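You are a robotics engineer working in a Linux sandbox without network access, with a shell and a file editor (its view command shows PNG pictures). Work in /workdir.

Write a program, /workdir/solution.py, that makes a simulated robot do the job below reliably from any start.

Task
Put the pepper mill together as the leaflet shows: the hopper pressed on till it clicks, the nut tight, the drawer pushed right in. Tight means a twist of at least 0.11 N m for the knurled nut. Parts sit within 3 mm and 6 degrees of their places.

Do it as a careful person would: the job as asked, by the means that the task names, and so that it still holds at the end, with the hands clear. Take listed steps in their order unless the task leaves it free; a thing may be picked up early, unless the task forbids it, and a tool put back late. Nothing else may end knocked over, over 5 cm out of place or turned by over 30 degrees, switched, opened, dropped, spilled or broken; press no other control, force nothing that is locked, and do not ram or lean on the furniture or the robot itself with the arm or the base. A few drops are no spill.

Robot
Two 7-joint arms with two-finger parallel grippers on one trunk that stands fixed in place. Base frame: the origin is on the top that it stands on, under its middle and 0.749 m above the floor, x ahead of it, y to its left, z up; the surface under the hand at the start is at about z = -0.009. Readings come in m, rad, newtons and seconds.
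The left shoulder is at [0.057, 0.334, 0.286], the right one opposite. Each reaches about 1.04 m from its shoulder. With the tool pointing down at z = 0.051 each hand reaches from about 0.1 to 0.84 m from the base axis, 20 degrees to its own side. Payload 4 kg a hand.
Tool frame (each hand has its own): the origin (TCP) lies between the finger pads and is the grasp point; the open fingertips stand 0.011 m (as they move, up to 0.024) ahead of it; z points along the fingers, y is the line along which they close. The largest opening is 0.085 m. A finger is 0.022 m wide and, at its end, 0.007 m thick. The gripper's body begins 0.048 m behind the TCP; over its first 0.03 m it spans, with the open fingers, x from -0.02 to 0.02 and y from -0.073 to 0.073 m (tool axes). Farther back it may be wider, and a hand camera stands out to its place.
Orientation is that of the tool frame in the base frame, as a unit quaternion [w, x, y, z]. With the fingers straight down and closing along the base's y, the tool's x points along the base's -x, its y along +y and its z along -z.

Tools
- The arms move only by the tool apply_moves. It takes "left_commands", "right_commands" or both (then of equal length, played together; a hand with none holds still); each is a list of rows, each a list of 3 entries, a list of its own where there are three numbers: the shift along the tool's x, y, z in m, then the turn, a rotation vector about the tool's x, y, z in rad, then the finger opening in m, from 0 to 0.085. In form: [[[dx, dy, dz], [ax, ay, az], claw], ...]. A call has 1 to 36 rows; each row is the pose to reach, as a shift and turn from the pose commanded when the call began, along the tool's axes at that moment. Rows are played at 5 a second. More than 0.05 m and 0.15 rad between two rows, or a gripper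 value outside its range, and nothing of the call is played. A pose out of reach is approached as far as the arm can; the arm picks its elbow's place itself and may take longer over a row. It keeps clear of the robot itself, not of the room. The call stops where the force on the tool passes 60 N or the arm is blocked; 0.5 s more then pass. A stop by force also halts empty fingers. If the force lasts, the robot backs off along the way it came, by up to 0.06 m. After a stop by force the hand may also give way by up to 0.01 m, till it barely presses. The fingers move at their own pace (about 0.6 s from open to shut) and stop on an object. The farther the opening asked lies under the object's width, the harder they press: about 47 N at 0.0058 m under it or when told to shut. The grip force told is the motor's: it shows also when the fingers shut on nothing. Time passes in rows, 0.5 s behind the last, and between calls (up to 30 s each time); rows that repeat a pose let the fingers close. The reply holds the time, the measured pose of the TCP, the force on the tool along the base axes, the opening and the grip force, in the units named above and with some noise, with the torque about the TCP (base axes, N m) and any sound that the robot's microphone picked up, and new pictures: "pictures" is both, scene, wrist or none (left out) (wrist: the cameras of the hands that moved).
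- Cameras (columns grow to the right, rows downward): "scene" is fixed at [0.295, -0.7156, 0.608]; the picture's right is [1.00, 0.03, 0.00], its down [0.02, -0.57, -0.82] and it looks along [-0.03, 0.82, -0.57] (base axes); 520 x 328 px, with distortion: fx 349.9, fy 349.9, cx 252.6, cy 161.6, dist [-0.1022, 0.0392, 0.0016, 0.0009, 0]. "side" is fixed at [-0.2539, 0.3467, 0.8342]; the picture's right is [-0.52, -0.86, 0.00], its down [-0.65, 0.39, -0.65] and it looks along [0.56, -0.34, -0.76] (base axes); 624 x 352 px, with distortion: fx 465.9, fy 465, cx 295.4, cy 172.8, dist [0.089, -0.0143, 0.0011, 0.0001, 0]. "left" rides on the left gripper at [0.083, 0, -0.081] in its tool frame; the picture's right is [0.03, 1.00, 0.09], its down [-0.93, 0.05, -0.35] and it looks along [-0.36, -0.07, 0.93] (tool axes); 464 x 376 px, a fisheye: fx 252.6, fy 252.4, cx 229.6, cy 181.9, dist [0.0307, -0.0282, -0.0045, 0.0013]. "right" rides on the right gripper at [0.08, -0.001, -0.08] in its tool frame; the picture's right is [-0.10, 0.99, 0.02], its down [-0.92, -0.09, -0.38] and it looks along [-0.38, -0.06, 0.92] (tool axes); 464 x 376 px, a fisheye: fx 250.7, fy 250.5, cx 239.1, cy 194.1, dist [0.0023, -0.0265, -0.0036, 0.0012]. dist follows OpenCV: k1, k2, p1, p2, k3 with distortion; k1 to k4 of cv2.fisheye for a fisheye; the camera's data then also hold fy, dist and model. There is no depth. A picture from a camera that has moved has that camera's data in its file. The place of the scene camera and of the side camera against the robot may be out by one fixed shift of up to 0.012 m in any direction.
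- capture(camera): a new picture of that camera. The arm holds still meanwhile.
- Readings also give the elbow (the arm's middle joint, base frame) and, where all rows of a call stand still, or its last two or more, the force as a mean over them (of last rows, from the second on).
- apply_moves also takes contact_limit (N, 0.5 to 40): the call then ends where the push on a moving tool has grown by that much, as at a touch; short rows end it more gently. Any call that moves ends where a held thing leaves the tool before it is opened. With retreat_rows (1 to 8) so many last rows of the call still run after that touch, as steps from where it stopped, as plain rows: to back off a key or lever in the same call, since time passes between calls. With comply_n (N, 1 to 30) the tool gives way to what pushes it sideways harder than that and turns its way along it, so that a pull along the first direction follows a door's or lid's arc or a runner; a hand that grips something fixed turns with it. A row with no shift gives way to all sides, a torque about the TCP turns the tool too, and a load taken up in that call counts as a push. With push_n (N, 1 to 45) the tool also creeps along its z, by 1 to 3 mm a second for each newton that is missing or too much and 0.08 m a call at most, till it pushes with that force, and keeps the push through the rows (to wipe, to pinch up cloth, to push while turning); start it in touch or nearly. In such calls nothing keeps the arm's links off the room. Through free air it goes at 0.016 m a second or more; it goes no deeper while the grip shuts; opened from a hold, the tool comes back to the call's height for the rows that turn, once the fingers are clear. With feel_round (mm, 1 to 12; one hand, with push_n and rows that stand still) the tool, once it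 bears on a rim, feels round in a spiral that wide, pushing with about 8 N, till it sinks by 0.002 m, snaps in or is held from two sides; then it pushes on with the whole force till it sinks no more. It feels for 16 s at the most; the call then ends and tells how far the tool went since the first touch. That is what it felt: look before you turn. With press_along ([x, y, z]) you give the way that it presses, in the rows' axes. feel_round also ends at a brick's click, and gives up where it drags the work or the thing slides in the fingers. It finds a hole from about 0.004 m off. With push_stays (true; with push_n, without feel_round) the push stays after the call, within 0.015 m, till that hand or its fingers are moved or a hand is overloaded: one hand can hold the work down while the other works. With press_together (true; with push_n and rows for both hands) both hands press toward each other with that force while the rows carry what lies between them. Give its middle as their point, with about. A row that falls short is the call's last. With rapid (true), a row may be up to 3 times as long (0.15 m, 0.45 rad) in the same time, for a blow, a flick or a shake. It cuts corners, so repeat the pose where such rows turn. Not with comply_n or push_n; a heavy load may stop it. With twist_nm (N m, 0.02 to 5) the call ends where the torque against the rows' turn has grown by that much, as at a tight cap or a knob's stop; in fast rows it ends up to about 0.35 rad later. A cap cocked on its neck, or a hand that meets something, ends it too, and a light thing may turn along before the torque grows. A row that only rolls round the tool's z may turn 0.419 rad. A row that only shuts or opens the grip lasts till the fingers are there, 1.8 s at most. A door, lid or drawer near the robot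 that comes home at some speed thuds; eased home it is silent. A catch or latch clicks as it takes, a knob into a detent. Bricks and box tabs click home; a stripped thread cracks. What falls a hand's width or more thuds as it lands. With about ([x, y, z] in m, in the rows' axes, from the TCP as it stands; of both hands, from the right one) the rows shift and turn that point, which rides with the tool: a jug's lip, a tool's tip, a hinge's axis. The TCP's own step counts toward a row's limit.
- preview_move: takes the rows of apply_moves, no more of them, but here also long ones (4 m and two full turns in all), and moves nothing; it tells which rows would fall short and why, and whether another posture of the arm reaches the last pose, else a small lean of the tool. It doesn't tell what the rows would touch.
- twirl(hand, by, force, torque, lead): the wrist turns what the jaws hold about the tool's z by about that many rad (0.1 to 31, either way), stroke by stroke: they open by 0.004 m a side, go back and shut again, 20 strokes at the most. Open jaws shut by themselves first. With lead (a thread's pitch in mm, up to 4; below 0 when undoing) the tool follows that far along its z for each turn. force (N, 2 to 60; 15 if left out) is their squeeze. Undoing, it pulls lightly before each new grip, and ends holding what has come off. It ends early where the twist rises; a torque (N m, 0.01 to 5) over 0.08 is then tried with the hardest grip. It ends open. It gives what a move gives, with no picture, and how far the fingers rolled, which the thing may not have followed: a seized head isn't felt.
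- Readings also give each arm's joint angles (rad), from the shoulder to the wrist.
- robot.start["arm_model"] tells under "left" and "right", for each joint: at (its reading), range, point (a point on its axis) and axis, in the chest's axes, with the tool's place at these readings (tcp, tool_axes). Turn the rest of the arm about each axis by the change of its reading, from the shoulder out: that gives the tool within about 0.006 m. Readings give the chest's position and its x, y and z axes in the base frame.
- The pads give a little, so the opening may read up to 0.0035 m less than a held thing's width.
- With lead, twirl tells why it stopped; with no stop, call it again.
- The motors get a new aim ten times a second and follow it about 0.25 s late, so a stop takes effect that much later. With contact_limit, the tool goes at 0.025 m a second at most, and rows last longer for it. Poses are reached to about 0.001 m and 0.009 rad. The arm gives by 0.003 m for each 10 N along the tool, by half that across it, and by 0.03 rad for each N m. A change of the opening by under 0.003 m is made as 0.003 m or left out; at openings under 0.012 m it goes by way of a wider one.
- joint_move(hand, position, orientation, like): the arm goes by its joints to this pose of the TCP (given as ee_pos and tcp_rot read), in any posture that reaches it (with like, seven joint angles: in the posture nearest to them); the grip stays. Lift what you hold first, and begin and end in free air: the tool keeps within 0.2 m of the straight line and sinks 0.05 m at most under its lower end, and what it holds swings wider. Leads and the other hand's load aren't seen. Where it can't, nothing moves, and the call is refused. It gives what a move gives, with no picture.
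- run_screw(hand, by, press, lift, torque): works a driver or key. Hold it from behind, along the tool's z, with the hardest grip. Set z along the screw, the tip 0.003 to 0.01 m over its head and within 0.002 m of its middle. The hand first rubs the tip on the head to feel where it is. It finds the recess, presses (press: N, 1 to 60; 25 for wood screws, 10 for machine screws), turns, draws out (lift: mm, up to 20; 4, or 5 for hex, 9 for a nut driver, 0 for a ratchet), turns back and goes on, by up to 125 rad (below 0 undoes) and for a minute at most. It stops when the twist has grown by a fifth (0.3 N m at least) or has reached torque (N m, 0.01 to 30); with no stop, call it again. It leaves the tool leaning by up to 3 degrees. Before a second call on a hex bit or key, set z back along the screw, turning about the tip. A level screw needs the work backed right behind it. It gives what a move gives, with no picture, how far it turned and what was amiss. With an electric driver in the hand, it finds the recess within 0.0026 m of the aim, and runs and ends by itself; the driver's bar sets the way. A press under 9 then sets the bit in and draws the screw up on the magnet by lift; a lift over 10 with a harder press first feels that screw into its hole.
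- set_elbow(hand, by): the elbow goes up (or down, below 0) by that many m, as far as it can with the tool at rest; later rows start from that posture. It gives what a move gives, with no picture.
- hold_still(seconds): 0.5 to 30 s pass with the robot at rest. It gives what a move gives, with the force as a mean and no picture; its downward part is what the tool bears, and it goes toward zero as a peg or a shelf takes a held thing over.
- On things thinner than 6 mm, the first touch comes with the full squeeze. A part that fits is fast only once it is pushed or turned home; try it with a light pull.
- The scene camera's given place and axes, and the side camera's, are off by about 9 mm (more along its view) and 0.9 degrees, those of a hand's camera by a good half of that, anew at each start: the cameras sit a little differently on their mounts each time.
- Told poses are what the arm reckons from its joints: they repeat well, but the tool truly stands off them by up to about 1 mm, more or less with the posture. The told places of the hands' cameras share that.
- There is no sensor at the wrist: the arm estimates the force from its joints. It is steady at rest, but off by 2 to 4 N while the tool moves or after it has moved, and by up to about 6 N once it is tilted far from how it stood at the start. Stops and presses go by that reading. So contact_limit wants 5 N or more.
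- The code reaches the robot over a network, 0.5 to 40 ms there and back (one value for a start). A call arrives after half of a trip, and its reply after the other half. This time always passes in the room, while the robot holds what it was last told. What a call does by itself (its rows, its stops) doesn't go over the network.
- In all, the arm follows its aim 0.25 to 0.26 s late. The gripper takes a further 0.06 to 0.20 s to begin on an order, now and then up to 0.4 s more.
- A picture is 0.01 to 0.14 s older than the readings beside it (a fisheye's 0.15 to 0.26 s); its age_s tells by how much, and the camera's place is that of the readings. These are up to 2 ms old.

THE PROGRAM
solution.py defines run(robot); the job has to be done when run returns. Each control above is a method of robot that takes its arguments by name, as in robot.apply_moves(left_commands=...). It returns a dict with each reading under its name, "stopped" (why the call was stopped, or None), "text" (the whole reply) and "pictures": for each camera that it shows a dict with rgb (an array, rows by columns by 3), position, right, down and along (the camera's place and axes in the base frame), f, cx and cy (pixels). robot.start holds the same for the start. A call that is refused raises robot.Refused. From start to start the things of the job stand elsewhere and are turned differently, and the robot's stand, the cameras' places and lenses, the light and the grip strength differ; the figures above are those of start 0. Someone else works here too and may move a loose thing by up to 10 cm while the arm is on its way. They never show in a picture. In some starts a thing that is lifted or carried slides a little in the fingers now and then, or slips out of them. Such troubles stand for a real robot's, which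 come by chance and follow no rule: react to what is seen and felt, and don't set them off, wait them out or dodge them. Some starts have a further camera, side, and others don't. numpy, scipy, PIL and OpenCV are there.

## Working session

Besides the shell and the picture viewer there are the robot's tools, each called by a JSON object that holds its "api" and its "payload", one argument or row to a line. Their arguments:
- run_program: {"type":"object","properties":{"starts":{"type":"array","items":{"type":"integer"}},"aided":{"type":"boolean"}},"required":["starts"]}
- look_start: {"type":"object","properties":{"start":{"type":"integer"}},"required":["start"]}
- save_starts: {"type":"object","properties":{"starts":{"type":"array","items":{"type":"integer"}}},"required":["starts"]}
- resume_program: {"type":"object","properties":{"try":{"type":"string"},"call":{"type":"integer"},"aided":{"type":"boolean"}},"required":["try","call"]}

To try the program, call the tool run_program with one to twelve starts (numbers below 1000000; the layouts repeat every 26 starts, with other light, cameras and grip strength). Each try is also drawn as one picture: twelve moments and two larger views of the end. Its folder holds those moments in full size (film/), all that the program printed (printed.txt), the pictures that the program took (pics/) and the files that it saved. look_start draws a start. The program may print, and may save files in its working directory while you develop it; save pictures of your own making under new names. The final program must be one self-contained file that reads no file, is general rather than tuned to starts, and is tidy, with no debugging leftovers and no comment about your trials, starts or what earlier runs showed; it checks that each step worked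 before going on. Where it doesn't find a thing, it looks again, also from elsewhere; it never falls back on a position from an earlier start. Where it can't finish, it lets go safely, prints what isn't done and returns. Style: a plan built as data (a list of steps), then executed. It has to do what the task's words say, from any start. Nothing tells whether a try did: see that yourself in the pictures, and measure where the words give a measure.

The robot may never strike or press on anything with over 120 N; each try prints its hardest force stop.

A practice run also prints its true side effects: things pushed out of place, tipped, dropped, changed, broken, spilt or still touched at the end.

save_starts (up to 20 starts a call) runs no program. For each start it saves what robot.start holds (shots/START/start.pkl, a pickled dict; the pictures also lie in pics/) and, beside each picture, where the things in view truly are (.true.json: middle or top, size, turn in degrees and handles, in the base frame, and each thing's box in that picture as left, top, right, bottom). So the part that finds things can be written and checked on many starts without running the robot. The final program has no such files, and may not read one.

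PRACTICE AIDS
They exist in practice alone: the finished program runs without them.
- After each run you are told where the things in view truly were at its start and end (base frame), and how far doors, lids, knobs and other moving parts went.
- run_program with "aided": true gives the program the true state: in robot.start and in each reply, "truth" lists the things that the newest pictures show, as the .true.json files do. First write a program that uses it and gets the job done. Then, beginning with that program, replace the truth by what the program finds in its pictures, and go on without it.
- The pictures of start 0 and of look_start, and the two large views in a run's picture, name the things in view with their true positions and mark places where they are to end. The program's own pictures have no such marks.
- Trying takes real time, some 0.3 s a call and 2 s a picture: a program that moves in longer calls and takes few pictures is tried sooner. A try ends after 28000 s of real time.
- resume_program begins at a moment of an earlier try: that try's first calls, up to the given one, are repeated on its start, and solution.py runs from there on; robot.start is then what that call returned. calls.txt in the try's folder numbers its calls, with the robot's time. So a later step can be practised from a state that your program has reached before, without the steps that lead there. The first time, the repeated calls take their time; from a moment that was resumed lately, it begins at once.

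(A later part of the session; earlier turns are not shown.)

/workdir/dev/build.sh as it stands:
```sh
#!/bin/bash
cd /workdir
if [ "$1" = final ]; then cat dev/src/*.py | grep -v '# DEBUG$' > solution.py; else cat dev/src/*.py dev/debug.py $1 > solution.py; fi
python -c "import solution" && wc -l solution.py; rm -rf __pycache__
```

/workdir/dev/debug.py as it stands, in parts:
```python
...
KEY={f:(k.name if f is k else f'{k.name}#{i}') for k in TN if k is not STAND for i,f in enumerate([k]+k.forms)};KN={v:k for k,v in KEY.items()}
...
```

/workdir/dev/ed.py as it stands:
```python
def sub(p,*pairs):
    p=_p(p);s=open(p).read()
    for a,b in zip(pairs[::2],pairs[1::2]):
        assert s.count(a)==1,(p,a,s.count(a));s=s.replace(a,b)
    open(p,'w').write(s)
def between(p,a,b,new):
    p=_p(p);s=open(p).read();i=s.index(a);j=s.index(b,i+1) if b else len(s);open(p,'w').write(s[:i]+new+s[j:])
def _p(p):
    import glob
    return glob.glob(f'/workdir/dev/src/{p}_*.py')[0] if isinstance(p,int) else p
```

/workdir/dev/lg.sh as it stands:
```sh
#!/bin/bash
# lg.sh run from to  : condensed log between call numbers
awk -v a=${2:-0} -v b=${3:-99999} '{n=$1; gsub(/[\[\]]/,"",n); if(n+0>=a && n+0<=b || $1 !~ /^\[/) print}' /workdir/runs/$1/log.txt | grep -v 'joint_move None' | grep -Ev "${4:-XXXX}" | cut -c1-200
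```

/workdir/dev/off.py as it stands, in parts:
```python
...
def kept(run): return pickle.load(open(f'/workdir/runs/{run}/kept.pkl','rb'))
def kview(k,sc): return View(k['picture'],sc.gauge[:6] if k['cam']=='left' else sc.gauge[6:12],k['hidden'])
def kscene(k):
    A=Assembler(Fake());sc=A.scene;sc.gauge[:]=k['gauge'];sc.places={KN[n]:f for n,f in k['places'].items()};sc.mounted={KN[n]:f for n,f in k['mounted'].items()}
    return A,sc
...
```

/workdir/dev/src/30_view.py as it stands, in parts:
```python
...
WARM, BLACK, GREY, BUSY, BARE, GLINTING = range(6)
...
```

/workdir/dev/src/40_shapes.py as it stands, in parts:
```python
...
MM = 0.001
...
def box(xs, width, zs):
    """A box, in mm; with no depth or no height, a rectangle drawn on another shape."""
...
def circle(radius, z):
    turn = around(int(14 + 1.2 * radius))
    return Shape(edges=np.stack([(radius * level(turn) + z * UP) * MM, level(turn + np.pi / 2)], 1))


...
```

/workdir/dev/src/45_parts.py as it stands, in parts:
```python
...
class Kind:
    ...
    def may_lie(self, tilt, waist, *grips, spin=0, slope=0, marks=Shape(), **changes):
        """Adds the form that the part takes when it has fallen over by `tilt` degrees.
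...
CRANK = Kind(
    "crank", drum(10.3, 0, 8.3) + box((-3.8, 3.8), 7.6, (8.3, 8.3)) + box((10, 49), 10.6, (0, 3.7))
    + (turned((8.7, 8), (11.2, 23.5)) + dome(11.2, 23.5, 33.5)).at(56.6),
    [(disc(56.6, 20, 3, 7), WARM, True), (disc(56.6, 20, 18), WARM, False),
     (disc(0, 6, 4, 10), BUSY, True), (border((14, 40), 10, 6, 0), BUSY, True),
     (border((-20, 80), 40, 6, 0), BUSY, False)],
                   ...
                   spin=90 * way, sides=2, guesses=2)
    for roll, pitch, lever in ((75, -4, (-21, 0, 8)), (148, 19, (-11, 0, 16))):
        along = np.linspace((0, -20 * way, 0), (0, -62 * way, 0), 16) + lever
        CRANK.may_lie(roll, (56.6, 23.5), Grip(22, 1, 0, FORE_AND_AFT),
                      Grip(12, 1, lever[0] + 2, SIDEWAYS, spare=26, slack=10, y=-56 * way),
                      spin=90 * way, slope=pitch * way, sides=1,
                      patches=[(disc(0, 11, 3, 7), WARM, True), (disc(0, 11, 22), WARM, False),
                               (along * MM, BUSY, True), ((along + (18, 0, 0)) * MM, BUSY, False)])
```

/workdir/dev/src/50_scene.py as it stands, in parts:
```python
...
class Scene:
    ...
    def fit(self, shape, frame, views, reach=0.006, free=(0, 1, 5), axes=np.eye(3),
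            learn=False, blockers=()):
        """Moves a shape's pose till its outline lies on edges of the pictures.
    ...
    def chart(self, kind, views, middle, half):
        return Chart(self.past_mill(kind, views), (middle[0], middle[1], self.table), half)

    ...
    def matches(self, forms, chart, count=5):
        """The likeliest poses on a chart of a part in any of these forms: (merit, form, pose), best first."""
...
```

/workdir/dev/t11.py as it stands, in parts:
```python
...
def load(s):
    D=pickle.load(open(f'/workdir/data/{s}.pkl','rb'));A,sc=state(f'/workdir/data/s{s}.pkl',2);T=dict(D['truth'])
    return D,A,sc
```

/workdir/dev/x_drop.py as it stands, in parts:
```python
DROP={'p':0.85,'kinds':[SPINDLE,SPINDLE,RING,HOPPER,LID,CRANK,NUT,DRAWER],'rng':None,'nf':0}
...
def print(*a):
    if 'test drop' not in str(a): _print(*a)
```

View /tmp/m.png

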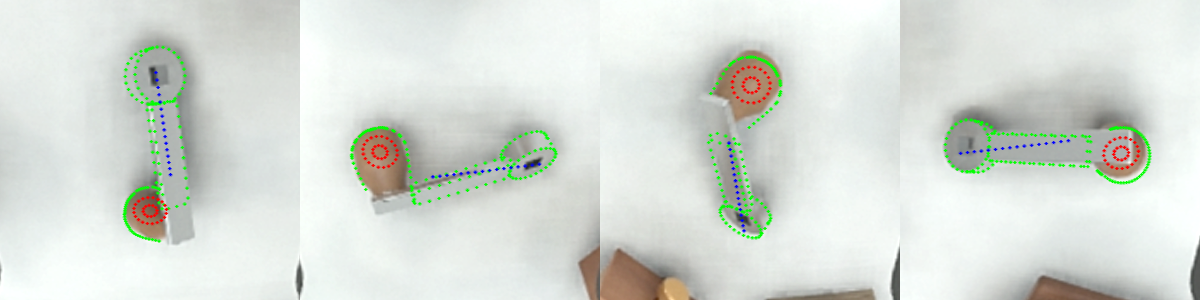

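```bash
cd /workdir; grep -n "BUSY" -B12 -A6 dev/src/30_view.py | sed -n '14,70p'; cat > /tmp/t.py <<'E'
exec(open('/workdir/dev/off.py').read())
K=[k for k in kept('041_start33') if 903<k['call']<960];A,sc=kscene(K[0])
V=[kview(k,sc) for k in K[:2]]
m,f,fr=sc.matches(CRANK.forms,sc.chart(CRANK,V,(0.282,-0.066,0),0.2))[0]
V=[kview(k,sc) for k in K[2:6]]
for roll in (140,148,156,164):
  o=[]
  for pitch in (16,19,22,25):
    g=CRANK.may_lie(roll,(56.6,23.5),spin=90,slope=pitch,marks=box((10,61),10.6,(0,0)))
    o.append(round(sc.fit(g.shape,fr,V)[1],2))
  print(roll,o)
E
python /tmp/t.py
```

```text
140 [0.25, 0.26, 0.21, 0.19]
148 [0.29, 0.25, 0.18, 0.17]
156 [0.23, 0.23, 0.19, 0.16]
164 [0.21, 0.2, 0.18, 0.15]
```

```bash
cd /workdir; sed -n '1,125p' dev/src/30_view.py | grep -n -i -A28 "def tones\b\|def tones(" | head -60
```

```text
80:    def tones(self):
81-        """How far each pixel has each of the tones, judged against the table."""
82-        logs = np.log(blur(self.rgb, 0.6) + 6)
83-        light, warmth = logs.mean(-1), logs[..., 0] - logs[..., 2]
84-        uneven = blur(np.hypot(*np.gradient(blur(light, 0.9))), 1.0)
85-        usable = self.usable > 0
86-        bright = usable & (light > np.percentile(light[usable], 70) - 0.5)
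87-        warmth -= np.percentile(blur(warmth, 2)[bright], 30)
88-        bare = bright & (np.abs(blur(warmth, 2)) < 0.12) & (blur(uneven, 2) < 0.012)
89-        dark = blur(light * bare, 16) / (blur(bare, 16) + 1e-9) - light
90-        warm = ramp(warmth, 0.15, 0.35)
91-        cool = [ramp(dark, 0.5, 0.8), ramp(dark, 0.2, 0.45), ramp(uneven, 0.012, 0.035)]
92-        cool.append((1 - ramp(dark, 0.3, 0.5)) * (1 - ramp(uneven, 0.018, 0.03)))
93-        across = 2 * round(0.006 * self.focal[0] / max(self.place[2], 0.1)) + 1
94-        spot = cv2.getStructuringElement(cv2.MORPH_ELLIPSE, (across, across))
95-        glint = cv2.morphologyEx(light, cv2.MORPH_TOPHAT, spot) * (1 - warm) * (1 - cool[1])
96-        cool.append(ramp(cv2.dilate(glint, spot), 0.07, 0.17))
97-        return np.dstack([warm] + [(1 - warm) * tone for tone in cool]).astype(np.float32)
98-
99-    @functools.cached_property
100-    def gradients(self):
101-        light = blur((self.rgb / (np.percentile(self.rgb, 75) + 10)) ** 2, 0.7)
102-        gain = 0.5 / np.sqrt(blur(light.mean(-1), 4) + 0.02)[..., None]
103-        vivid = 2 * light - light.mean(-1, keepdims=True)
104-        return [gain * gradient for gradient in np.gradient(vivid, axis=(1, 0))]
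105-
106-    def edges_near(self, pixels, across, reach):
107-        """For each pixel: how far off the likeliest edge lies along `across`, and how clear it is."""
108-        offsets = np.arange(-np.ceil(2 * reach) - 1, np.ceil(2 * reach) + 1.1, 0.5)
```

```bash
cd /workdir; cat > /tmp/e.py <<'E'
exec(open('dev/ed.py').read())
sub(45,'''    for roll, pitch, lever in ((75, -4, (-21, 0, 8)), (148, 19, (-11, 0, 16))):
        along = np.linspace((0, -20 * way, 0), (0, -62 * way, 0), 16) + lever
''','''    for roll, pitch, edges, z in ((75, -4, (-22, -20), 8), (148, 17, (-16, -6), 16)):
        lever = np.array([(x, -y * way, z) for x in edges for y in range(20, 63, 4)])
''','lever[0] + 2','np.mean(edges) + 2','''(along * MM, BUSY, True), ((along + (18, 0, 0)) * MM, BUSY, False)''','''(lever * MM, BUSY, True), ((lever + (20, 0, 0)) * MM, BUSY, False)''')
E
python /tmp/e.py; cat > /tmp/t.py <<'E'
exec(open('/workdir/dev/off.py').read())
for a,b,c in ((903,928,(0.282,-0.066,0)),(710,757,(0.302,-0.107,0)),(780,818,(0.026,-0.15,0)),(850,879,(0.301,-0.028,0))):
  K=[k for k in kept('041_start33') if a<k['call']<b and not k['held']];A,sc=kscene(K[-1])
  for grp in ([k for k in K if k['tool'][2,3]>0.3][-2:],K[-4:]):
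    V=[kview(k,sc) for k in grp]
    M=sc.matches(CRANK.forms,sc.chart(CRANK,V,c,0.07),2)
    print('  ',[(round(m,2),KEY[f],fr[:2,3].round(3).tolist()) for m,f,fr in M[:3]])
E
python /tmp/t.py
```

```text
   [(0.39, 'crank#3', [0.31, -0.065]), (0.16, 'crank#2', [0.31, -0.065]), (0.12, 'crank', [0.25, -0.064])]
   [(0.11, 'crank#3', [0.31, -0.066]), (0.06, 'crank#2', [0.311, -0.066]), (0.03, 'crank#4', [0.31, -0.064])]
   [(0.36, 'crank#4', [0.272, -0.11]), (0.23, 'crank#5', [0.272, -0.11]), (0.1, 'crank#3', [0.272, -0.111])]
   [(0.14, 'crank#4', [0.273, -0.109]), (0.1, 'crank#5', [0.273, -0.109]), (0.08, 'crank#2', [0.275, -0.106])]
   [(0.21, 'crank#5', [0.032, -0.178]), (0.15, 'crank#4', [0.032, -0.178]), (0.11, 'crank', [0.005, -0.125])]
   [(0.18, 'crank#4', [0.034, -0.177]), (0.12, 'crank#5', [0.033, -0.177]), (0.04, 'crank', [0.008, -0.121])]
   [(0.59, 'crank', [0.275, -0.041]), (0.23, 'crank#3', [0.329, -0.015]), (0.15, 'crank#2', [0.325, -0.015])]
   [(0.34, 'crank', [0.275, -0.041]), (0.08, 'crank#3', [0.327, -0.012]), (0.06, 'crank#2', [0.326, -0.013])]
```

```bash
cd /workdir; dev/build.sh dev/x_drop.py; cat > dev/ev.sh <<'E'
#!/bin/bash
# ev.sh run : events
grep -E "DROP|FOUND|  short|!! |passed its limit|blocked" /workdir/runs/$1/log.txt | grep -v "test drop\|DROP\[" | cut -c1-${2:-130} | tail -${3:-30}
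E
chmod +x dev/ev.sh
```

```text
2352 solution.py
```

{"api": "run_program", "payload": {
  "starts": [39,40,41,42,43,44],
  "aided": true
}}

```text
start 39: the program ran to its end; ended at 1427 s after 923 calls; force stops 0; side effects: mill nut was dropped, not set down; picture: runs/042_start39/film.png
truly, at the start (base frame, m): pepper mill case middle [0.365, -0.257, 0.032], turned 115.0 degrees; grinder spindle middle [0.172, -0.232, 0.044], turned 16.0 degrees; burr ring middle [0.309, 0.098, 0.002], turned 144.0 degrees; hopper lid middle [0.343, -0.106, -0.002], turned -111.0 degrees; crank middle [0.268, -0.099, 0.009], turned 114.0 degrees; pepper drawer middle [0.219, 0.017, 0.01], turned 145.0 degrees; brass hopper middle [0.066, 0.193, 0.009], turned 43.0 degrees; knurled nut middle [0.194, 0.349, 0.001], turned 54.0 degrees; pepper mill leaflet middle [0.566, -0.086, 0.129], turned -93.0 degrees; pillar candle middle [0.351, -0.401, 0.024], turned -104.0 degrees; brass finial middle [0.293, -0.41, 0.003], turned -55.0 degrees; wide pane middle [0.282, -0.517, 0.057], turned 5.0 degrees; brass finial middle [0.312, -0.456, 0.003], turned -87.0 degrees; wide pane middle [0.286, -0.56, 0.057], turned 5.0 degrees; brass finial middle [0.228, -0.466, 0.003], turned -85.0 degrees; brass finial middle [0.191, -0.402, 0.003], turned -64.0 degrees
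truly, at the end (base frame, m): pepper mill case middle [0.326, -0.261, 0.032], turned 159.0 degrees; grinder spindle middle [0.327, -0.26, 0.088], turned 47.0 degrees; burr ring middle [0.326, -0.26, 0.072], turned 131.0 degrees; hopper lid middle [0.326, -0.26, 0.11], turned -48.0 degrees; crank middle [0.347, -0.237, 0.128], turned 47.0 degrees; pepper drawer middle [0.219, 0.017, 0.01], turned 145.0 degrees; brass hopper middle [0.326, -0.261, 0.088], turned -120.0 degrees; knurled nut middle [0.204, 0.298, 0.001], turned 63.0 degrees
the nut on the thread: the left hand was stopped: stopped in row 6 (left hand): the arm was blocked (upper arm on something outside); the commanded pose is now the measured one
CRASH ['  File "solution.py", line 1467, in locate', '  File "solution.py", line 2345, in _find2']

start 40: the program ran to its end; ended at 2434 s after 1333 calls; force stops 0; side effects: none; picture: runs/042_start40/film.png
truly, at the start (base frame, m): pepper mill case middle [0.258, 0.197, 0.038], turned -94.0 degrees; grinder spindle middle [0.068, 0.096, 0.049], turned 77.0 degrees; burr ring middle [0.321, 0.392, 0.009], turned -154.0 degrees; hopper lid middle [0.047, 0.2, 0.004], turned -35.0 degrees; crank middle [0.276, -0.014, 0.015], turned -126.0 degrees; pepper drawer middle [0.175, 0.33, 0.017], turned -61.0 degrees; brass hopper middle [0.264, 0.511, 0.015], turned 85.0 degrees; knurled nut middle [-0.014, 0.405, 0.008], turned 1.0 degrees; pillar candle middle [0.317, -0.127, 0.034], turned -43.0 degrees; pepper mill leaflet middle [0.489, 0.291, 0.124], turned -80.0 degrees; brass finial middle [0.231, -0.07, 0.01], turned -111.0 degrees; brass finial middle [0.168, -0.042, 0.01], turned -122.0 degrees; brass finial middle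 [0.22, -0.113, 0.01], turned -90.0 degrees; wide pane middle [0.228, -0.193, 0.062], turned 6.0 degrees; wide pane middle [0.232, -0.235, 0.062], turned 6.0 degrees; brass finial middle [0.173, -0.142, 0.01], turned -84.0 degrees
truly, at the end (base frame, m): pepper mill case middle [0.248, 0.182, 0.038], turned -30.0 degrees; grinder spindle middle [0.248, 0.181, 0.091], turned 150.0 degrees; burr ring middle [0.248, 0.182, 0.076], turned 169.0 degrees; hopper lid middle [0.248, 0.181, 0.113], turned -110.0 degrees; crank middle [0.272, 0.167, 0.133], turned -30.0 degrees; pepper drawer middle [0.24, 0.169, 0.026], turned -30.0 degrees; brass hopper middle [0.248, 0.182, 0.092], turned 49.0 degrees; knurled nut middle [0.248, 0.181, 0.135], turned 90.0 degrees
the case in reach of both hands: the part slipped out of the right hand
the burr ring in the case: the burr ring has been moved
the burr ring in the case: the part slipped out of the right hand
the lid on the hopper: the right hand did not get to its place
the nut on the thread: the left hand was stopped: stopped in row 13 (left hand): the arm was blocked (arm near the robot's body); the commanded pose is now the measured one
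the nut on the thread: the left hand was stopped: stopped in row 3 (left hand): the arm was blocked (arm near the robot's body); the commanded pose is now the measured one
The pepper mill is put together.

start 41: the program ran to its end; ended at 1662 s after 1026 calls; force stops 0; side effects: mill spindle was dropped, not set down; mill hopper was dropped, not set down; picture: runs/042_start41/film.png
truly, at the start (base frame, m): pepper mill case middle [0.312, 0.088, 0.036], turned 0.0 degrees; grinder spindle middle [0.114, -0.045, 0.048], turned -64.0 degrees; burr ring middle [0.325, 0.349, 0.006], turned 162.0 degrees; hopper lid middle [0.249, -0.045, 0.002], turned -153.0 degrees; crank middle [0.198, 0.091, 0.013], turned -95.0 degrees; pepper drawer middle [0.179, 0.235, 0.014], turned 85.0 degrees; brass hopper middle [0.227, 0.456, 0.013], turned 80.0 degrees; knurled nut middle [0.375, 0.161, 0.005], turned 137.0 degrees; pepper mill leaflet middle [0.553, 0.084, 0.122], turned -102.0 degrees; pillar candle middle [0.353, -0.212, 0.027], turned -145.0 degrees; spindle block middle [0.114, -0.045, 0.007], turned -87.0 degrees; brass finial middle [0.245, -0.227, 0.008], turned -80.0 degrees; brass finial middle [0.183, -0.188, 0.008], turned -102.0 degrees; brass finial middle [0.23, -0.28, 0.008], turned -90.0 degrees; wide pane middle [0.26, -0.339, 0.057], turned -6.0 degrees
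truly, at the end (base frame, m): pepper mill case middle [0.314, 0.091, 0.036], turned 1.0 degrees; grinder spindle middle [0.314, 0.091, 0.091], turned -90.0 degrees; burr ring middle [0.314, 0.092, 0.075], turned 73.0 degrees; hopper lid middle [0.315, 0.091, 0.113], turned 114.0 degrees; crank middle [0.233, 0.148, 0.007], turned 111.0 degrees; pepper drawer middle [0.179, 0.235, 0.014], turned 85.0 degrees; brass hopper middle [0.314, 0.091, 0.091], turned 75.0 degrees; knurled nut middle [0.375, 0.161, 0.005], turned 137.0 degrees
the crank on the spindle's square: the crank has been moved
the crank on the spindle's square: the crank has been moved
the crank on the spindle's square: the crank has been moved
the crank on the spindle's square: there is no way to take the crank
the crank on the spindle's square: the crank has been moved
the crank on the spindle's square: there is no way to take the crank
the crank on the spindle's square: the crank has been moved
the crank on the spindle's square: there is no way to take the crank
the crank on the spindle's square: the crank has been moved
the crank on the spindle's square: there is no way to take the crank
the crank on the spindle's square: the crank is not between the fingers as it should be
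Not done: the crank on the spindle's square; the crank seen on the spindle; the nut on the thread; the nut tight; the crank pointing as on the leaflet; the drawer in its opening; the drawer right in

start 42: the program ran to its end; ended at 2283 s after 1358 calls; force stops 0; side effects: mill crank was dropped, not set down; mill lid was dropped, not set down; mill ring was dropped, not set down; mill spindle was dropped, not set down; picture: runs/042_start42/film.png
truly, at the start (base frame, m): pepper mill case middle [0.392, 0.025, 0.033], turned -96.0 degrees; grinder spindle middle [0.492, -0.192, 0.046], turned -87.0 degrees; burr ring middle [0.341, -0.103, 0.002], turned -53.0 degrees; hopper lid middle [0.627, 0.044, -0.002], turned -30.0 degrees; crank middle [0.501, -0.041, 0.009], turned -146.0 degrees; pepper drawer middle [0.262, -0.103, 0.011], turned 33.0 degrees; brass hopper middle [0.097, -0.124, 0.009], turned -164.0 degrees; knurled nut middle [0.305, -0.235, 0.001], turned -54.0 degrees; spindle block middle [0.492, -0.192, 0.002], turned 9.0 degrees; pepper mill leaflet middle [0.453, 0.237, 0.135], turned -4.0 degrees; brass finial middle [0.669, -0.12, 0.002], turned 3.0 degrees; brass finial middle [0.699, -0.089, 0.002], turned 14.0 degrees
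truly, at the end (base frame, m): pepper mill case middle [0.405, 0.019, 0.033], turned -100.0 degrees; grinder spindle middle [0.405, 0.018, 0.091], turned 81.0 degrees; burr ring middle [0.405, 0.019, 0.074], turned -61.0 degrees; hopper lid middle [0.405, 0.019, 0.114], turned 162.0 degrees; crank middle [0.4, -0.012, 0.136], turned -99.0 degrees; pepper drawer middle [0.389, 0.021, 0.021], turned -100.0 degrees; brass hopper middle [0.405, 0.019, 0.091], turned 44.0 degrees; knurled nut middle [0.405, 0.018, 0.138], turned -26.0 degrees
the spindle in the case: the spindle has been moved
The pepper mill is put together.

start 43: the program ran to its end; ended at 2007 s after 1241 calls; force stops 0; side effects: none; picture: runs/042_start43/film.png
truly, at the start (base frame, m): pepper mill case middle [0.286, 0.112, 0.04], turned -19.0 degrees; grinder spindle middle [0.197, 0.012, 0.052], turned -83.0 degrees; burr ring middle [0.162, 0.448, 0.008], turned -46.0 degrees; hopper lid middle [0.064, 0.163, 0.003], turned 83.0 degrees; crank middle [0.133, 0.106, 0.015], turned -162.0 degrees; pepper drawer middle [0.288, 0.334, 0.017], turned -136.0 degrees; brass hopper middle [0.322, 0.492, 0.015], turned -86.0 degrees; knurled nut middle [0.137, 0.333, 0.007], turned 63.0 degrees; pepper mill leaflet middle [0.552, 0.103, 0.128], turned -77.0 degrees; pillar candle middle [0.339, -0.168, 0.03], turned -47.0 degrees; brass finial middle [0.275, -0.115, 0.008], turned -92.0 degrees; spindle block middle [0.197, 0.012, 0.008], turned -87.0 degrees; brass finial middle [0.225, -0.143, 0.008], turned -63.0 degrees; brass finial middle [0.24, -0.186, 0.008], turned -48.0 degrees; wide pane middle [0.256, -0.279, 0.056], turned -3.0 degrees
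truly, at the end (base frame, m): pepper mill case middle [0.301, 0.153, 0.04], turned 4.0 degrees; grinder spindle middle [0.301, 0.153, 0.099], turned -169.0 degrees; burr ring middle [0.301, 0.154, 0.082], turned -130.0 degrees; hopper lid middle [0.301, 0.154, 0.122], turned -26.0 degrees; crank middle [0.308, 0.121, 0.142], turned -79.0 degrees; pepper drawer middle [0.288, 0.334, 0.017], turned -136.0 degrees; brass hopper middle [0.301, 0.153, 0.099], turned -96.0 degrees; knurled nut middle [0.137, 0.333, 0.007], turned 63.0 degrees
the hopper on the case: the hopper has been moved
the crank on the spindle's square: the crank is not between the fingers as it should be
the nut on the thread: the right hand did not get down to the nut
the nut on the thread: the right arm found no way
the nut on the thread: the right arm found no way
the nut on the thread: the right hand did not get to its place
the nut on the thread: the right hand did not get to its place
the nut on the thread: the right arm found no way
the nut on the thread: the right hand did not get to its place
the nut on the thread: the left hand did not get to its place
the nut on the thread: the left hand did not get to its place
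the nut on the thread: the right hand did not get down to the nut
the nut on the thread: the right hand did not get down to the nut
the nut on the thread: the left hand did not get to its place
Not done: the nut on the thread; the nut tight; the crank pointing as on the leaflet; the drawer in its opening; the drawer right in

start 44: the program ran to its end; ended at 960 s after 589 calls; force stops 0; side effects: mill spindle was dropped, not set down; picture: runs/042_start44/film.png
truly, at the start (base frame, m): pepper mill case middle [0.078, -0.17, 0.036], turned -64.0 degrees; grinder spindle middle [0.231, -0.259, 0.048], turned 87.0 degrees; burr ring middle [0.272, 0.033, 0.007], turned -53.0 degrees; hopper lid middle [0.268, -0.385, 0.002], turned -12.0 degrees; crank middle [0.336, -0.237, 0.013], turned 101.0 degrees; pepper drawer middle [0.263, -0.146, 0.015], turned -131.0 degrees; brass hopper middle [0.077, 0.135, 0.013], turned 76.0 degrees; knurled nut middle [0.096, 0.028, 0.006], turned -155.0 degrees; pillar candle middle [0.355, -0.488, 0.031], turned -77.0 degrees; pepper mill leaflet middle [0.5, -0.115, 0.128], turned -95.0 degrees; wide pane middle [0.247, -0.589, 0.06], turned -8.0 degrees; brass finial middle [0.255, -0.461, 0.007], turned -94.0 degrees; wide pane middle [0.241, -0.631, 0.06], turned -8.0 degrees; brass finial middle [0.258, -0.527, 0.007], turned -87.0 degrees; narrow pane middle [0.235, -0.673, 0.06], turned -8.0 degrees; brass finial middle [0.21, -0.521, 0.007], turned -84.0 degrees
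truly, at the end (base frame, m): 
the spindle in the case: the spindle has been moved
the hopper on the case: the right arm found no way
the hopper on the case: the left hand was stopped: stopped in row 12 (left hand): the arm was blocked (upper arm on something outside); the commanded pose is now the measured one
CRASH ['  File "solution.py", line 1467, in locate', '  File "solution.py", line 2345, in _find2']
```

```bash
cd /workdir; for s in 39 40 44; do echo == $s; dev/ev.sh 042_start$s 210 14; done; echo == 41; dev/ev.sh 042_start41 130 16 | head -6; echo == 43; dev/ev.sh 042_start43 230 17;  python - <<'E'
import pickle
for s,n in ((39,'knurled nut'),(41,'crank'),(44,'brass hopper')):
    K=pickle.load(open(f'/workdir/runs/042_start{s}/kept.pkl','rb'));print(K[-1]['truth'][n])
E
```

```text
== 39
[285] FOUND burr ring [ 0.18 -0.13] truth [0.176, -0.126, 0.002] 0
[356] DROP hopper [0.09 0.15 0.12]
[395] FOUND hopper#3 [0.09 0.24] truth [0.088, 0.237, 0.009] 180
[452] FOUND hopper#3 [ 0.15 -0.13] truth [0.15, -0.126, 0.009] 180
[512] FOUND hopper#2 [ 0.17 -0.1 ] truth [0.179, -0.1, 0.018] 71
[568] FOUND hopper [ 0.18 -0.1 ] truth [0.176, -0.1, 0.009] 0
[693] DROP crank [ 0.28 -0.12  0.12]
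[721] FOUND crank#2 [ 0.22 -0.15] truth [0.236, -0.17, 0.005] 75
[780] FOUND crank [ 0.34 -0.07] truth [0.325, -0.051, 0.009] 0
[907] DROP nut [0.2 0.3 0.1]
[917]   > apply_moves stopped in row 6 (left hand): the arm was blocked (upper arm on something outside); the commanded pose is now the measured one []  1415.7
[917] !! the left hand was stopped: stopped in row 6 (left hand): the arm was blocked (upper arm on something outside); the commanded pose is now the measured one
[923]   > apply_moves stopped in row 8 (left hand): the arm was blocked (upper arm on something outside); the commanded pose is now the measured one []  1427.0
<run_path>.Setback: the left hand was stopped: stopped in row 8 (left hand): the arm was blocked (upper arm on something outside); the commanded pose is now the measured one
== 40
[442] DROP hopper [0.26 0.51 0.14]
[470] FOUND hopper#2 [0.24 0.49] truth [0.242, 0.493, 0.024] 71
[528] FOUND hopper#2 [ 0.38 -0.02] truth [0.375, -0.026, 0.023] 71
[589] FOUND hopper [0.38 0.  ] truth [0.375, 0.0, 0.015] 0
[652]   short [-0.   -0.    0.22] [-0.  0.  0.] [-0.9 -0.2  0.1] (array([1.59, 0.79, 0.  , 1.52, 0.  , 0.84, 1.33]), 1.1633916229209837)
[652] !! the right hand did not get to its place
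[687] DROP lid [0.05 0.2  0.18]
[724] FOUND lid [0.05 0.2 ] truth [0.046, 0.202, 0.004] 0
[870]   > apply_moves stopped in row 13 (left hand): the arm was blocked (arm near the robot's body); the commanded pose is now the measured one []  1462.6
[870] !! the left hand was stopped: stopped in row 13 (left hand): the arm was blocked (arm near the robot's body); the commanded pose is now the measured one
[871]   > apply_moves stopped in row 3 (left hand): the arm was blocked (arm near the robot's body); the commanded pose is now the measured one []  1464.0
[871] !! the left hand was stopped: stopped in row 3 (left hand): the arm was blocked (arm near the robot's body); the commanded pose is now the measured one
[1148] DROP drawer [0.21 0.35 0.2 ]
[1196] FOUND drawer [0.2  0.35] truth [0.197, 0.341, 0.017] 0
== 44
[179] DROP spindle [ 0.23 -0.26  0.24]
[228] DROP spindle [ 0.24 -0.21  0.26]
[262] FOUND spindle#3 [ 0.3  -0.24] truth [0.293, -0.237, 0.006] 97
[327] FOUND spindle#3 [ 0.32 -0.06] truth [0.325, -0.05, 0.005] 97
[344] !! the spindle has been moved
[468] DROP hopper [0.13 0.13 0.11]
[480]   > joint_move stopped (left hand): the arm was blocked; the commanded pose is now the measured one []  783.6
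[482]   > joint_move stopped (left hand): the arm was blocked (upper arm on something outside); the commanded pose is now the measured one []  788.5
[503] FOUND hopper#3 [0.07 0.16] truth [0.128, 0.134, 0.097] 0
[552] !! the right arm found no way
[588]   > apply_moves stopped in row 12 (left hand): the arm was blocked (upper arm on something outside); the commanded pose is now the measured one []  958.1
[588] !! the left hand was stopped: stopped in row 12 (left hand): the arm was blocked (upper arm on something outside); the commanded pose is now the measured one
[589]   > apply_moves stopped in row 6 (left hand): the arm was blocked (upper arm on something outside); the commanded pose is now the measured one []  959.8
<run_path>.Setback: the left hand was stopped: stopped in row 6 (left hand): the arm was blocked (upper arm on something outside); the commanded pose is now the measured one
== 41
[537] FOUND hopper [0.4  0.28] truth [0.4, 0.276, 0.013] 0
[625] DROP lid [ 0.25 -0.04  0.13]
[658] FOUND lid [ 0.25 -0.04] truth [0.249, -0.044, 0.002] 0
[729] DROP crank [0.25 0.11 0.19]
[850] FOUND crank#3 [0.25 0.18] truth [0.25, 0.151, 0.004] 156
[864] !! the crank has been moved
== 43
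[1022] !! the right arm found no way
[1040] !! the right arm found no way
[1054]   short [0.   0.   0.01] [0.02 0.01 0.02] [ 0.2 -0.6 -0.4] (array([ 1.1 ,  1.05,  0.  ,  1.25,  1.  ,  1.01, -2.08]), 0.8665596723269235)
[1054] !! the right hand did not get to its place
[1075]   short [0.06 0.   0.13] [-0. -0. -0.] [ 0.  -0.9  0.7] (array([1.25, 1.04, 0.  , 1.02, 0.51, 1.1 , 1.42]), 0.856959358487748)
[1075] !! the right hand did not get to its place
[1102] !! the right arm found no way
[1119]   short [0.1 0.  0.1] [-0.  0. -0.] [0.6 0.  0.2] (array([1.1 , 1.08, 0.  , 1.17, 0.94, 1.09, 1.07]), 0.913441172645115)
[1119] !! the right hand did not get to its place
[1148]   short [ 0.1 -0.   0.1] [ 0.  0. -0.] [ 1.1 -1.  -0.5] (array([ 0.4 ,  0.73,  0.  ,  2.34, -0.11,  0.87, -0.01]), 0.21085956317456844)
[1148] !! the left hand did not get to its place
[1169]   short [0.11 0.   0.1 ] [-0.  0.  0.] [ 1.8 -1.5 -1.3] (array([-0.4 ,  0.73,  0.  ,  2.35,  0.14,  0.86,  0.01]), 0.19167859171319335)
[1169] !! the left hand did not get to its place
[1195] !! the right hand did not get down to the nut
[1214] !! the right hand did not get down to the nut
[1236]   short [0.22 0.   0.21] [-0.  0.  0.] [ 2.  -1.1  0.3] (array([ 0.6 ,  0.73,  0.  ,  2.37, -0.17,  0.84, -0.01]), 0.165447404697723)
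[1236] !! the left hand did not get to its place
{'name': 'knurled nut', 'centre': [0.204, 0.298, 0.001], 'size': [0.021, 0.021, 0.017], 'yaw': 63.0, 'tilt': 0, 'foot_top_z': [-0.007, 0.01]}
{'name': 'crank', 'centre': [0.25, 0.151, 0.004], 'size': [0.076, 0.021, 0.032], 'yaw': 94.0, 'tilt': 156, 'foot_top_z': [-0.027, 0.034]}
{'name': 'brass hopper', 'centre': [0.125, 0.15, 0.013], 'size': [0.055, 0.055, 0.032], 'yaw': 162.0, 'tilt': 180, 'foot_top_z': [-0.003, 0.03]}
```

```bash
cd /workdir; ls runs/042_start39/film | tail -4; python - <<'E'
import cv2,glob,numpy as np
ims=[]
for s in (39,44):
    F=sorted(glob.glob(f'/workdir/runs/042_start{s}/film/*'))
    im=cv2.imread(f'/workdir/runs/042_start{s}/film.png');print(im.shape)
    h=im.shape[0];ims.append(im[int(h*0.58):])
cv2.imwrite('/tmp/m.png',np.vstack(ims))
E
```

```text
08_884s.png
09_1035s.png
10_1273s.png
11_1427s.png
(1000, 1280, 3)
(1000, 1280, 3)
```

View /tmp/m.png

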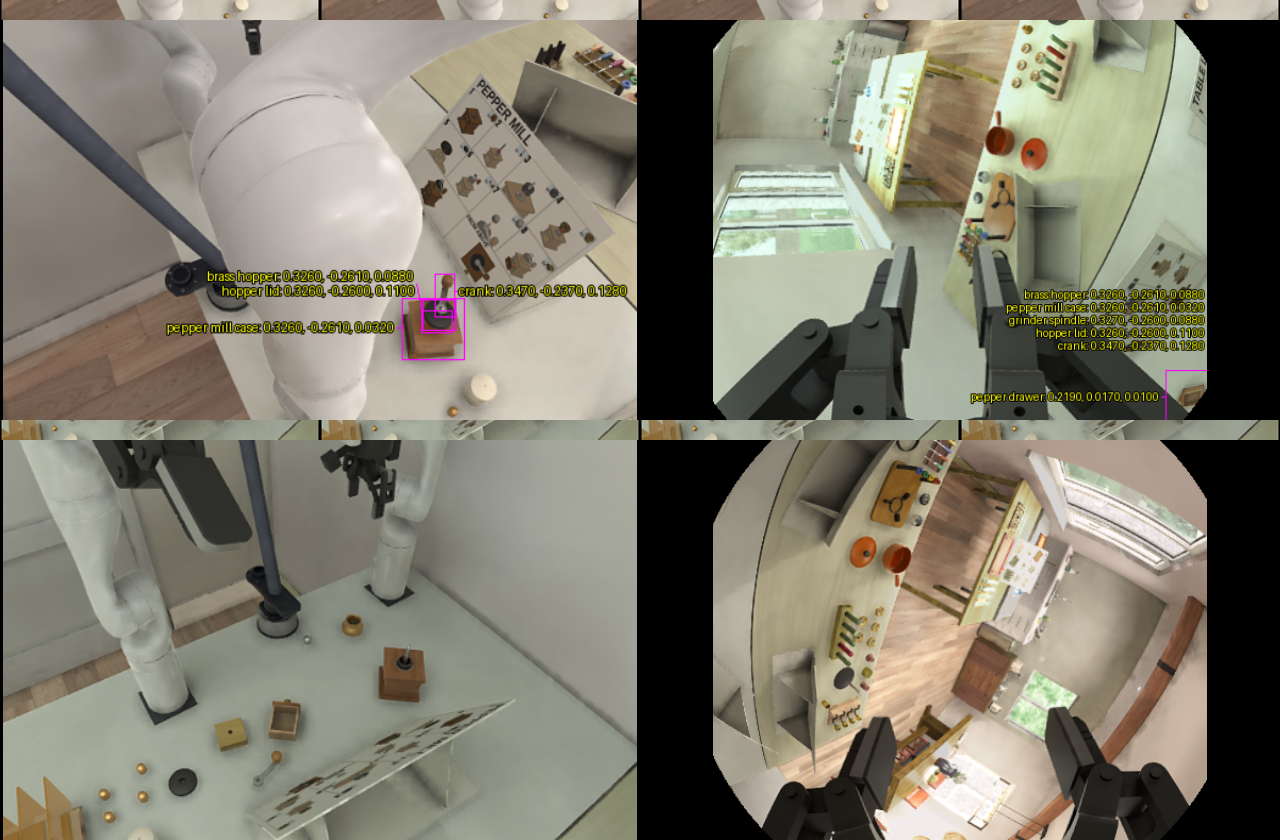

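```bash
cd /workdir; cat > /tmp/t.py <<'E'
import pickle,cv2,numpy as np
ims=[]
for n in range(26):
    S=pickle.load(open(f'/workdir/shots/{n}/start.pkl','rb'));p=S['pictures']['scene']
    im=np.ascontiguousarray(p['rgb'][...,::-1]).copy();R=np.array([p['right'],p['down'],p['along']])
    def pr(P):
        q=(np.array(P,float)-p['position'])@R.T;ok=q[:,2]>0.1;q=q[ok];q=q[np.abs(q[:,:2]/q[:,2:]).max(1)<1]
        if not len(q): return []
        K=np.array([[p['f'],0,p['cx']],[0,p.get('fy',p['f']),p['cy']],[0,0,1]])
        return cv2.projectPoints(q,np.zeros(3),np.zeros(3),K,np.array(p.get('dist',[0]*5),float))[0][:,0]
    for y,c in ((0.5,(0,0,255)),(-0.5,(255,0,0))):
        for u in pr([(x,y,-0.005) for x in np.arange(-0.2,1,0.02)]): cv2.circle(im,(int(u[0]),int(u[1])),2,c,-1)
    for u in pr([(-0.2,y,-0.005) for y in np.arange(-0.5,0.5,0.02)]): cv2.circle(im,(int(u[0]),int(u[1])),2,(0,160,0),-1)
    im=cv2.resize(im,(300,200),interpolation=cv2.INTER_AREA);cv2.putText(im,str(n),(3,16),0,0.6,(0,255,255),2);ims.append(im)
while len(ims)%5: ims.append(ims[0]*0)
cv2.imwrite('/tmp/m.png',np.vstack([np.hstack(ims[i:i+5]) for i in range(0,len(ims),5)]))
E
python /tmp/t.py
```

```text
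(no output)
```

View /tmp/m.png

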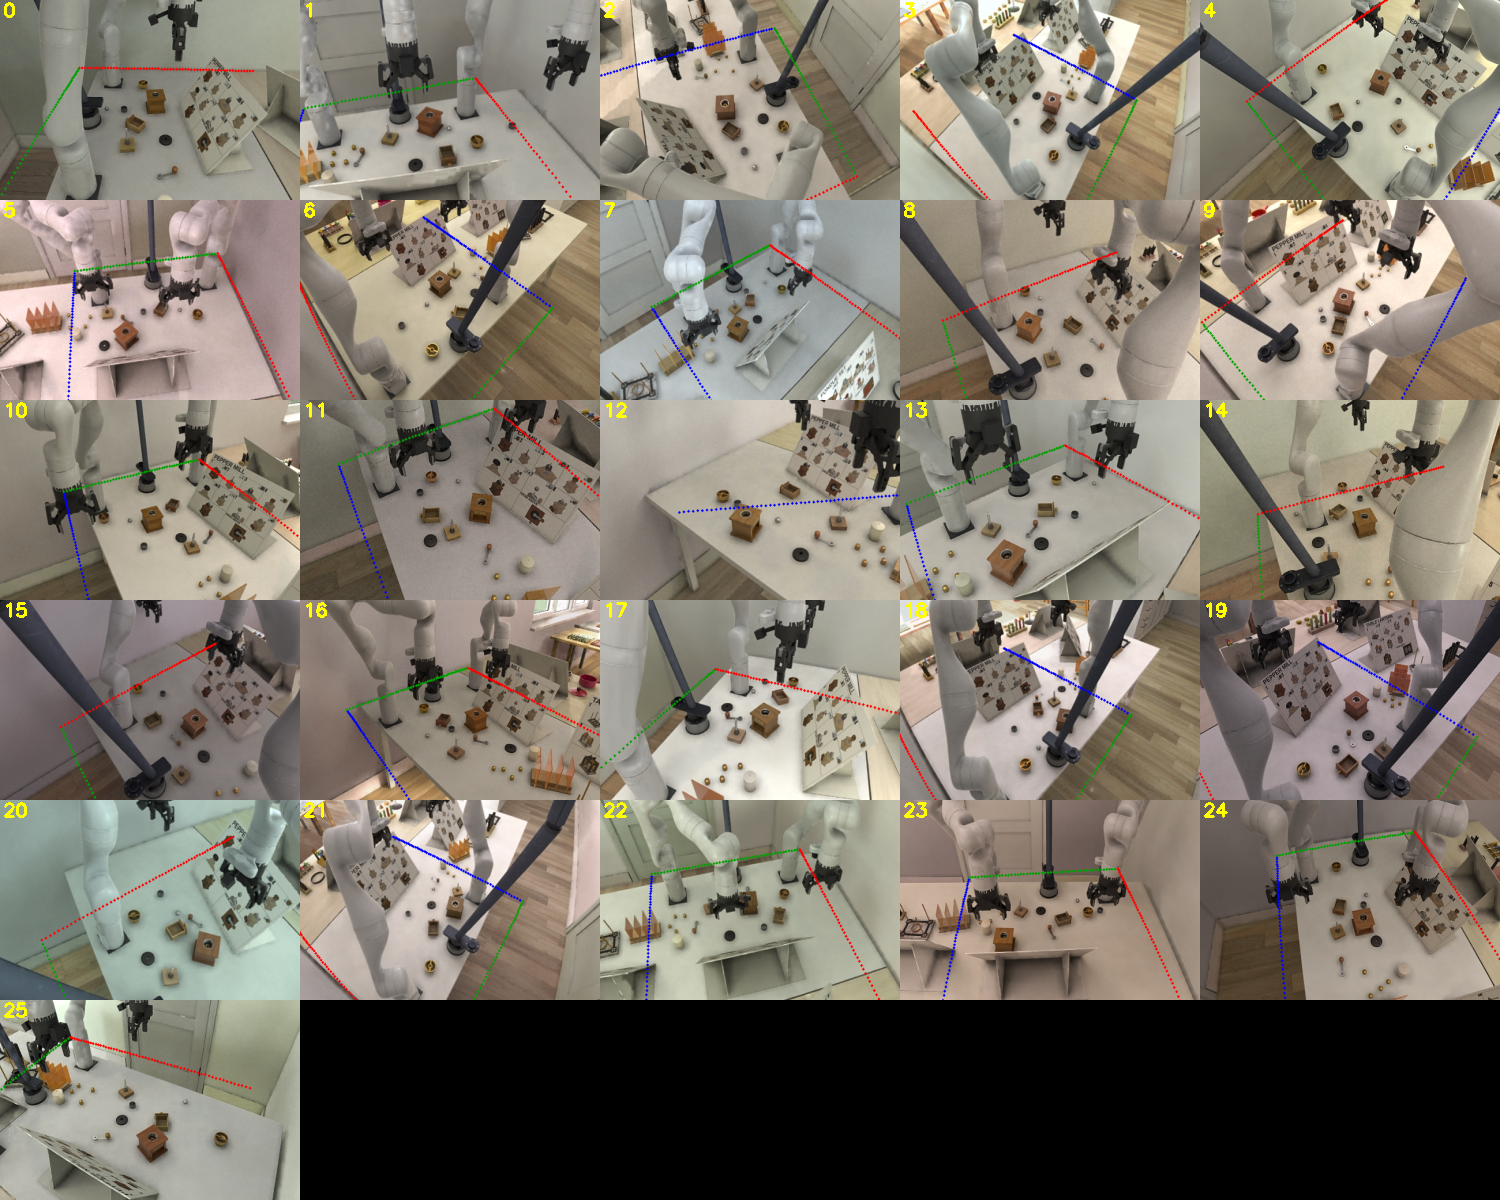

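```bash
cd /workdir; dev/lg.sh 042_start39 907 923 | head -12; dev/lg.sh 042_start44 468 503 | head -16;  dev/lg.sh 042_start44 540 589 search | head -16; echo; dev/lg.sh 042_start40 640 654; dev/lg.sh 042_start40 850 874; echo;  dev/lg.sh 042_start43 960 1056 "stripes|settle|err"| head -40
```

```text
[907] DROP nut [0.2 0.3 0.1]
[907] !! test drop
[907] == the nut on the thread 1399.2 907
[917]   > apply_moves stopped in row 6 (left hand): the arm was blocked (upper arm on something outside); the commanded pose is now the measured one []  1415.7
[917] !! the left hand was stopped: stopped in row 6 (left hand): the arm was blocked (upper arm on something outside); the commanded pose is now the measured one
[917] == the nut on the thread 1415.7 917
[923]   > apply_moves stopped in row 8 (left hand): the arm was blocked (upper arm on something outside); the commanded pose is now the measured one []  1427.0
Traceback (most recent call last):
  File "solution.py", line 2342, in _find2
    try: _find(self,kind);DROP['nf']=0
         ~~~~~^^^^^^^^^^^
  File "solution.py", line 1421, in find
[468] DROP hopper [0.13 0.13 0.11]
[468] !! test drop
[468] == the hopper on the case 760.1 468
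[480]   > joint_move stopped (left hand): the arm was blocked; the commanded pose is now the measured one []  783.6
[482]   > joint_move stopped (left hand): the arm was blocked (upper arm on something outside); the commanded pose is now the measured one []  788.5
[484] search hopper [[0.23, 0.07], [0.19, 0.1], [0.43, 0.07]]
[503] search hopper [[0.11], [0.1], [0.3]]
[503] FOUND hopper#3 [0.07 0.16] truth [0.128, 0.134, 0.097] 0
[503] hold hopper ('right', 0.8, 56.5, 1.5) 0.0
Traceback (most recent call last):
  File "solution.py", line 2342, in _find2
    try: _find(self,kind);DROP['nf']=0
         ~~~~~^^^^^^^^^^^
  File "solution.py", line 1421, in find
    fresh = self.tour(lambda arm: self.opposite_viewpoints(arm, target, HIGH))
  File "solution.py", line 1377, in tour
[541]   > set_elbow None ['right hand out of reach, approached as far as the arm can']  [0.05 0.19 0.35] 890.7
[541]   refused right 0.024 [-0.16  0.    0.26 -0.01  3.04  2.85 -3.06]
[543]   > set_elbow None ['right hand out of reach, approached as far as the arm can']  [0.05 0.19 0.35] 891.6
[543]   refused right 0.024 [-0.16  0.    0.26 -0.01  3.04  2.85 -3.06]
[545]   > set_elbow None ['right hand out of reach, approached as far as the arm can']  [0.05 0.19 0.35] 892.5
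[545]   refused right 0.024 [-0.16  0.    0.26 -0.01  3.04  2.85 -3.06]
[546]   > apply_moves None ['right hand out of reach, approached as far as the arm can']  [0.07 0.18 0.35] 894.0
[546]   stray right 0.175 [0.61 0.1  1.18 0.47 2.54 4.28 2.25]
[548]   > set_elbow None ['right hand out of reach, approached as far as the arm can']  [0.07 0.18 0.35] 894.9
[548]   refused right 0.174 [-0.61  0.1   1.18 -0.47  2.54  4.27 -2.25]
[550]   > set_elbow None ['right hand out of reach, approached as far as the arm can']  [0.07 0.18 0.35] 895.7
[550]   refused right 0.174 [-0.61  0.1   1.18 -0.47  2.54  4.27 -2.25]
[552]   > set_elbow None ['right hand out of reach, approached as far as the arm can']  [0.07 0.18 0.35] 896.6
[552]   refused right 0.174 [-0.61  0.1   1.18 -0.47  2.54  4.27 -2.25]
[552] !! the right arm found no way
[552] == the hopper on the case 896.6 552

[646] track lid 2 0.44 [0.13 1.1 ]
[646] hold lid ('right', 0.0, 57, 0.0) 5.47
[652]   > apply_moves None ['right hand out of reach, approached as far as the arm can']  1107.5
[652]   short [-0.   -0.    0.22] [-0.  0.  0.] [-0.9 -0.2  0.1] (array([1.59, 0.79, 0.  , 1.52, 0.  , 0.84, 1.33]), 1.1633916229209837)
[652] !! the right hand did not get to its place
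[652] == the lid on the hopper 1107.5 652
[653] hold lid ('right', 0.0, 57, 0.0) 5.47
[851] == the crank seen on the spindle 1418.7 851
[860] track case 1 0.38 [ 0.11 -1.08]
[860]   err case [ 0.24 -0.85 -0.91] -0.0
[860] crank [0.23, 0.23, 0.23, 0.23, 0.11, 0.1] [118.12   8.05]
[860] == the nut on the thread 1432.6 860
[860] hold nut None 14.0
[860] hold nut ('left', 0.6, 21.5, 0.0) 14.86
[870]   > apply_moves stopped in row 13 (left hand): the arm was blocked (arm near the robot's body); the commanded pose is now the measured one []  1462.6
[870] !! the left hand was stopped: stopped in row 13 (left hand): the arm was blocked (arm near the robot's body); the commanded pose is now the measured one
[870] == the nut on the thread 1462.6 870
[870] hold nut None 14.0
[870] hold nut ('left', 0.6, 21.5, 0.0) 14.86
[871]   > apply_moves stopped in row 3 (left hand): the arm was blocked (arm near the robot's body); the commanded pose is now the measured one []  1464.0
[871] !! the left hand was stopped: stopped in row 3 (left hand): the arm was blocked (arm near the robot's body); the commanded pose is now the measured one
[871] == the nut on the thread 1464.0 871
[871] hold nut None 14.0
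[871] hold nut ('left', 0.6, 21.5, 0.0) 14.86

[962]   in hand 155 crank [ 0.16 -1.09  0.84] tilt 0
[962] load crank -0.7 0.3 0.45 0.45
[969]   in hand 156 crank [-0.23 -0.68  0.53] tilt 0
[969] load crank -0.8 0.0 0.37 0.36
[969] track case 1 0.4 [ 1.1  -0.51]
[975] lower crank [0. 0. 0.] 0.15 0.9 [-0.27  0.23] [ 1.  -0.6  1.8]
[977] == the crank seen on the spindle 1597.0 977
[986] track case 1 0.43 [-0.33 -0.15]
[986] crank [0.31, 0.31, 0.31, 0.31, 0.14, 0.13] [-78.84   9.35]
[986] == the nut on the thread 1611.2 986
[986] hold nut None 14.0
[986] hold nut ('right', 0.45, 21.5, 0.0) 7.09
[993] track nut 2 0.2 [ 1.21 -0.07]
[993] hold nut ('right', 0.45, 21.5, 0.0) 6.34
[995]   > apply_moves None ['right hand out of reach, approached as far as the arm can']  1628.0
[998] track nut 1 0.27 [-0.47  0.38]
[1000]   > apply_moves None ['right hand out of reach, approached as far as the arm can']  1634.8
[1001]   > apply_moves None ['right hand out of reach, approached as far as the arm can']  1635.5
[1002]   > apply_moves None ['right hand out of reach, approached as far as the arm can']  1636.3
[1003]   > apply_moves None ['right hand out of reach, approached as far as the arm can']  1637.0
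[1003] !! the right hand did not get down to the nut
[1003] == the nut on the thread 1637.0 1003
[1003] hold nut None 14.0
[1003] hold nut ('right', 0.45, 21.5, 0.0) 5.78
[1014] track nut 2 0.32 [ 0.78 -0.95]
[1014] hold nut ('right', 0.45, 21.5, 0.0) 7.42
[1016]   > apply_moves None ['right hand out of reach, approached as far as the arm can']  1661.0
[1018]   > set_elbow None ['right hand out of reach, approached as far as the arm can']  1661.8
[1018]   refused right 0.042 [ 0.03  0.09  0.06 -0.25 -0.21  0.15  0.81]
[1020]   > set_elbow None ['right hand out of reach, approached as far as the arm can']  1662.7
[1020]   refused right 0.042 [ 0.03  0.09  0.06 -0.25 -0.21  0.15  0.81]
[1022]   > set_elbow None ['right hand out of reach, approached as far as the arm can']  1663.5
[1022]   refused right 0.042 [ 0.03  0.09  0.06 -0.25 -0.21  0.15  0.81]
[1022] !! the right arm found no way
[1022] == the nut on the thread 1663.5 1022
[1022] hold nut None 14.0
[1022] hold nut ('right', 0.8, 21.5, 0.0) 8.05
[1031] track nut 2 0.31 [-0.63  0.45]
[1031] hold nut ('right', 0.8, 21.5, 0.0) 8.11
[1034]   > apply_moves None ['right hand out of reach, approached as far as the arm can']  1682.9
```

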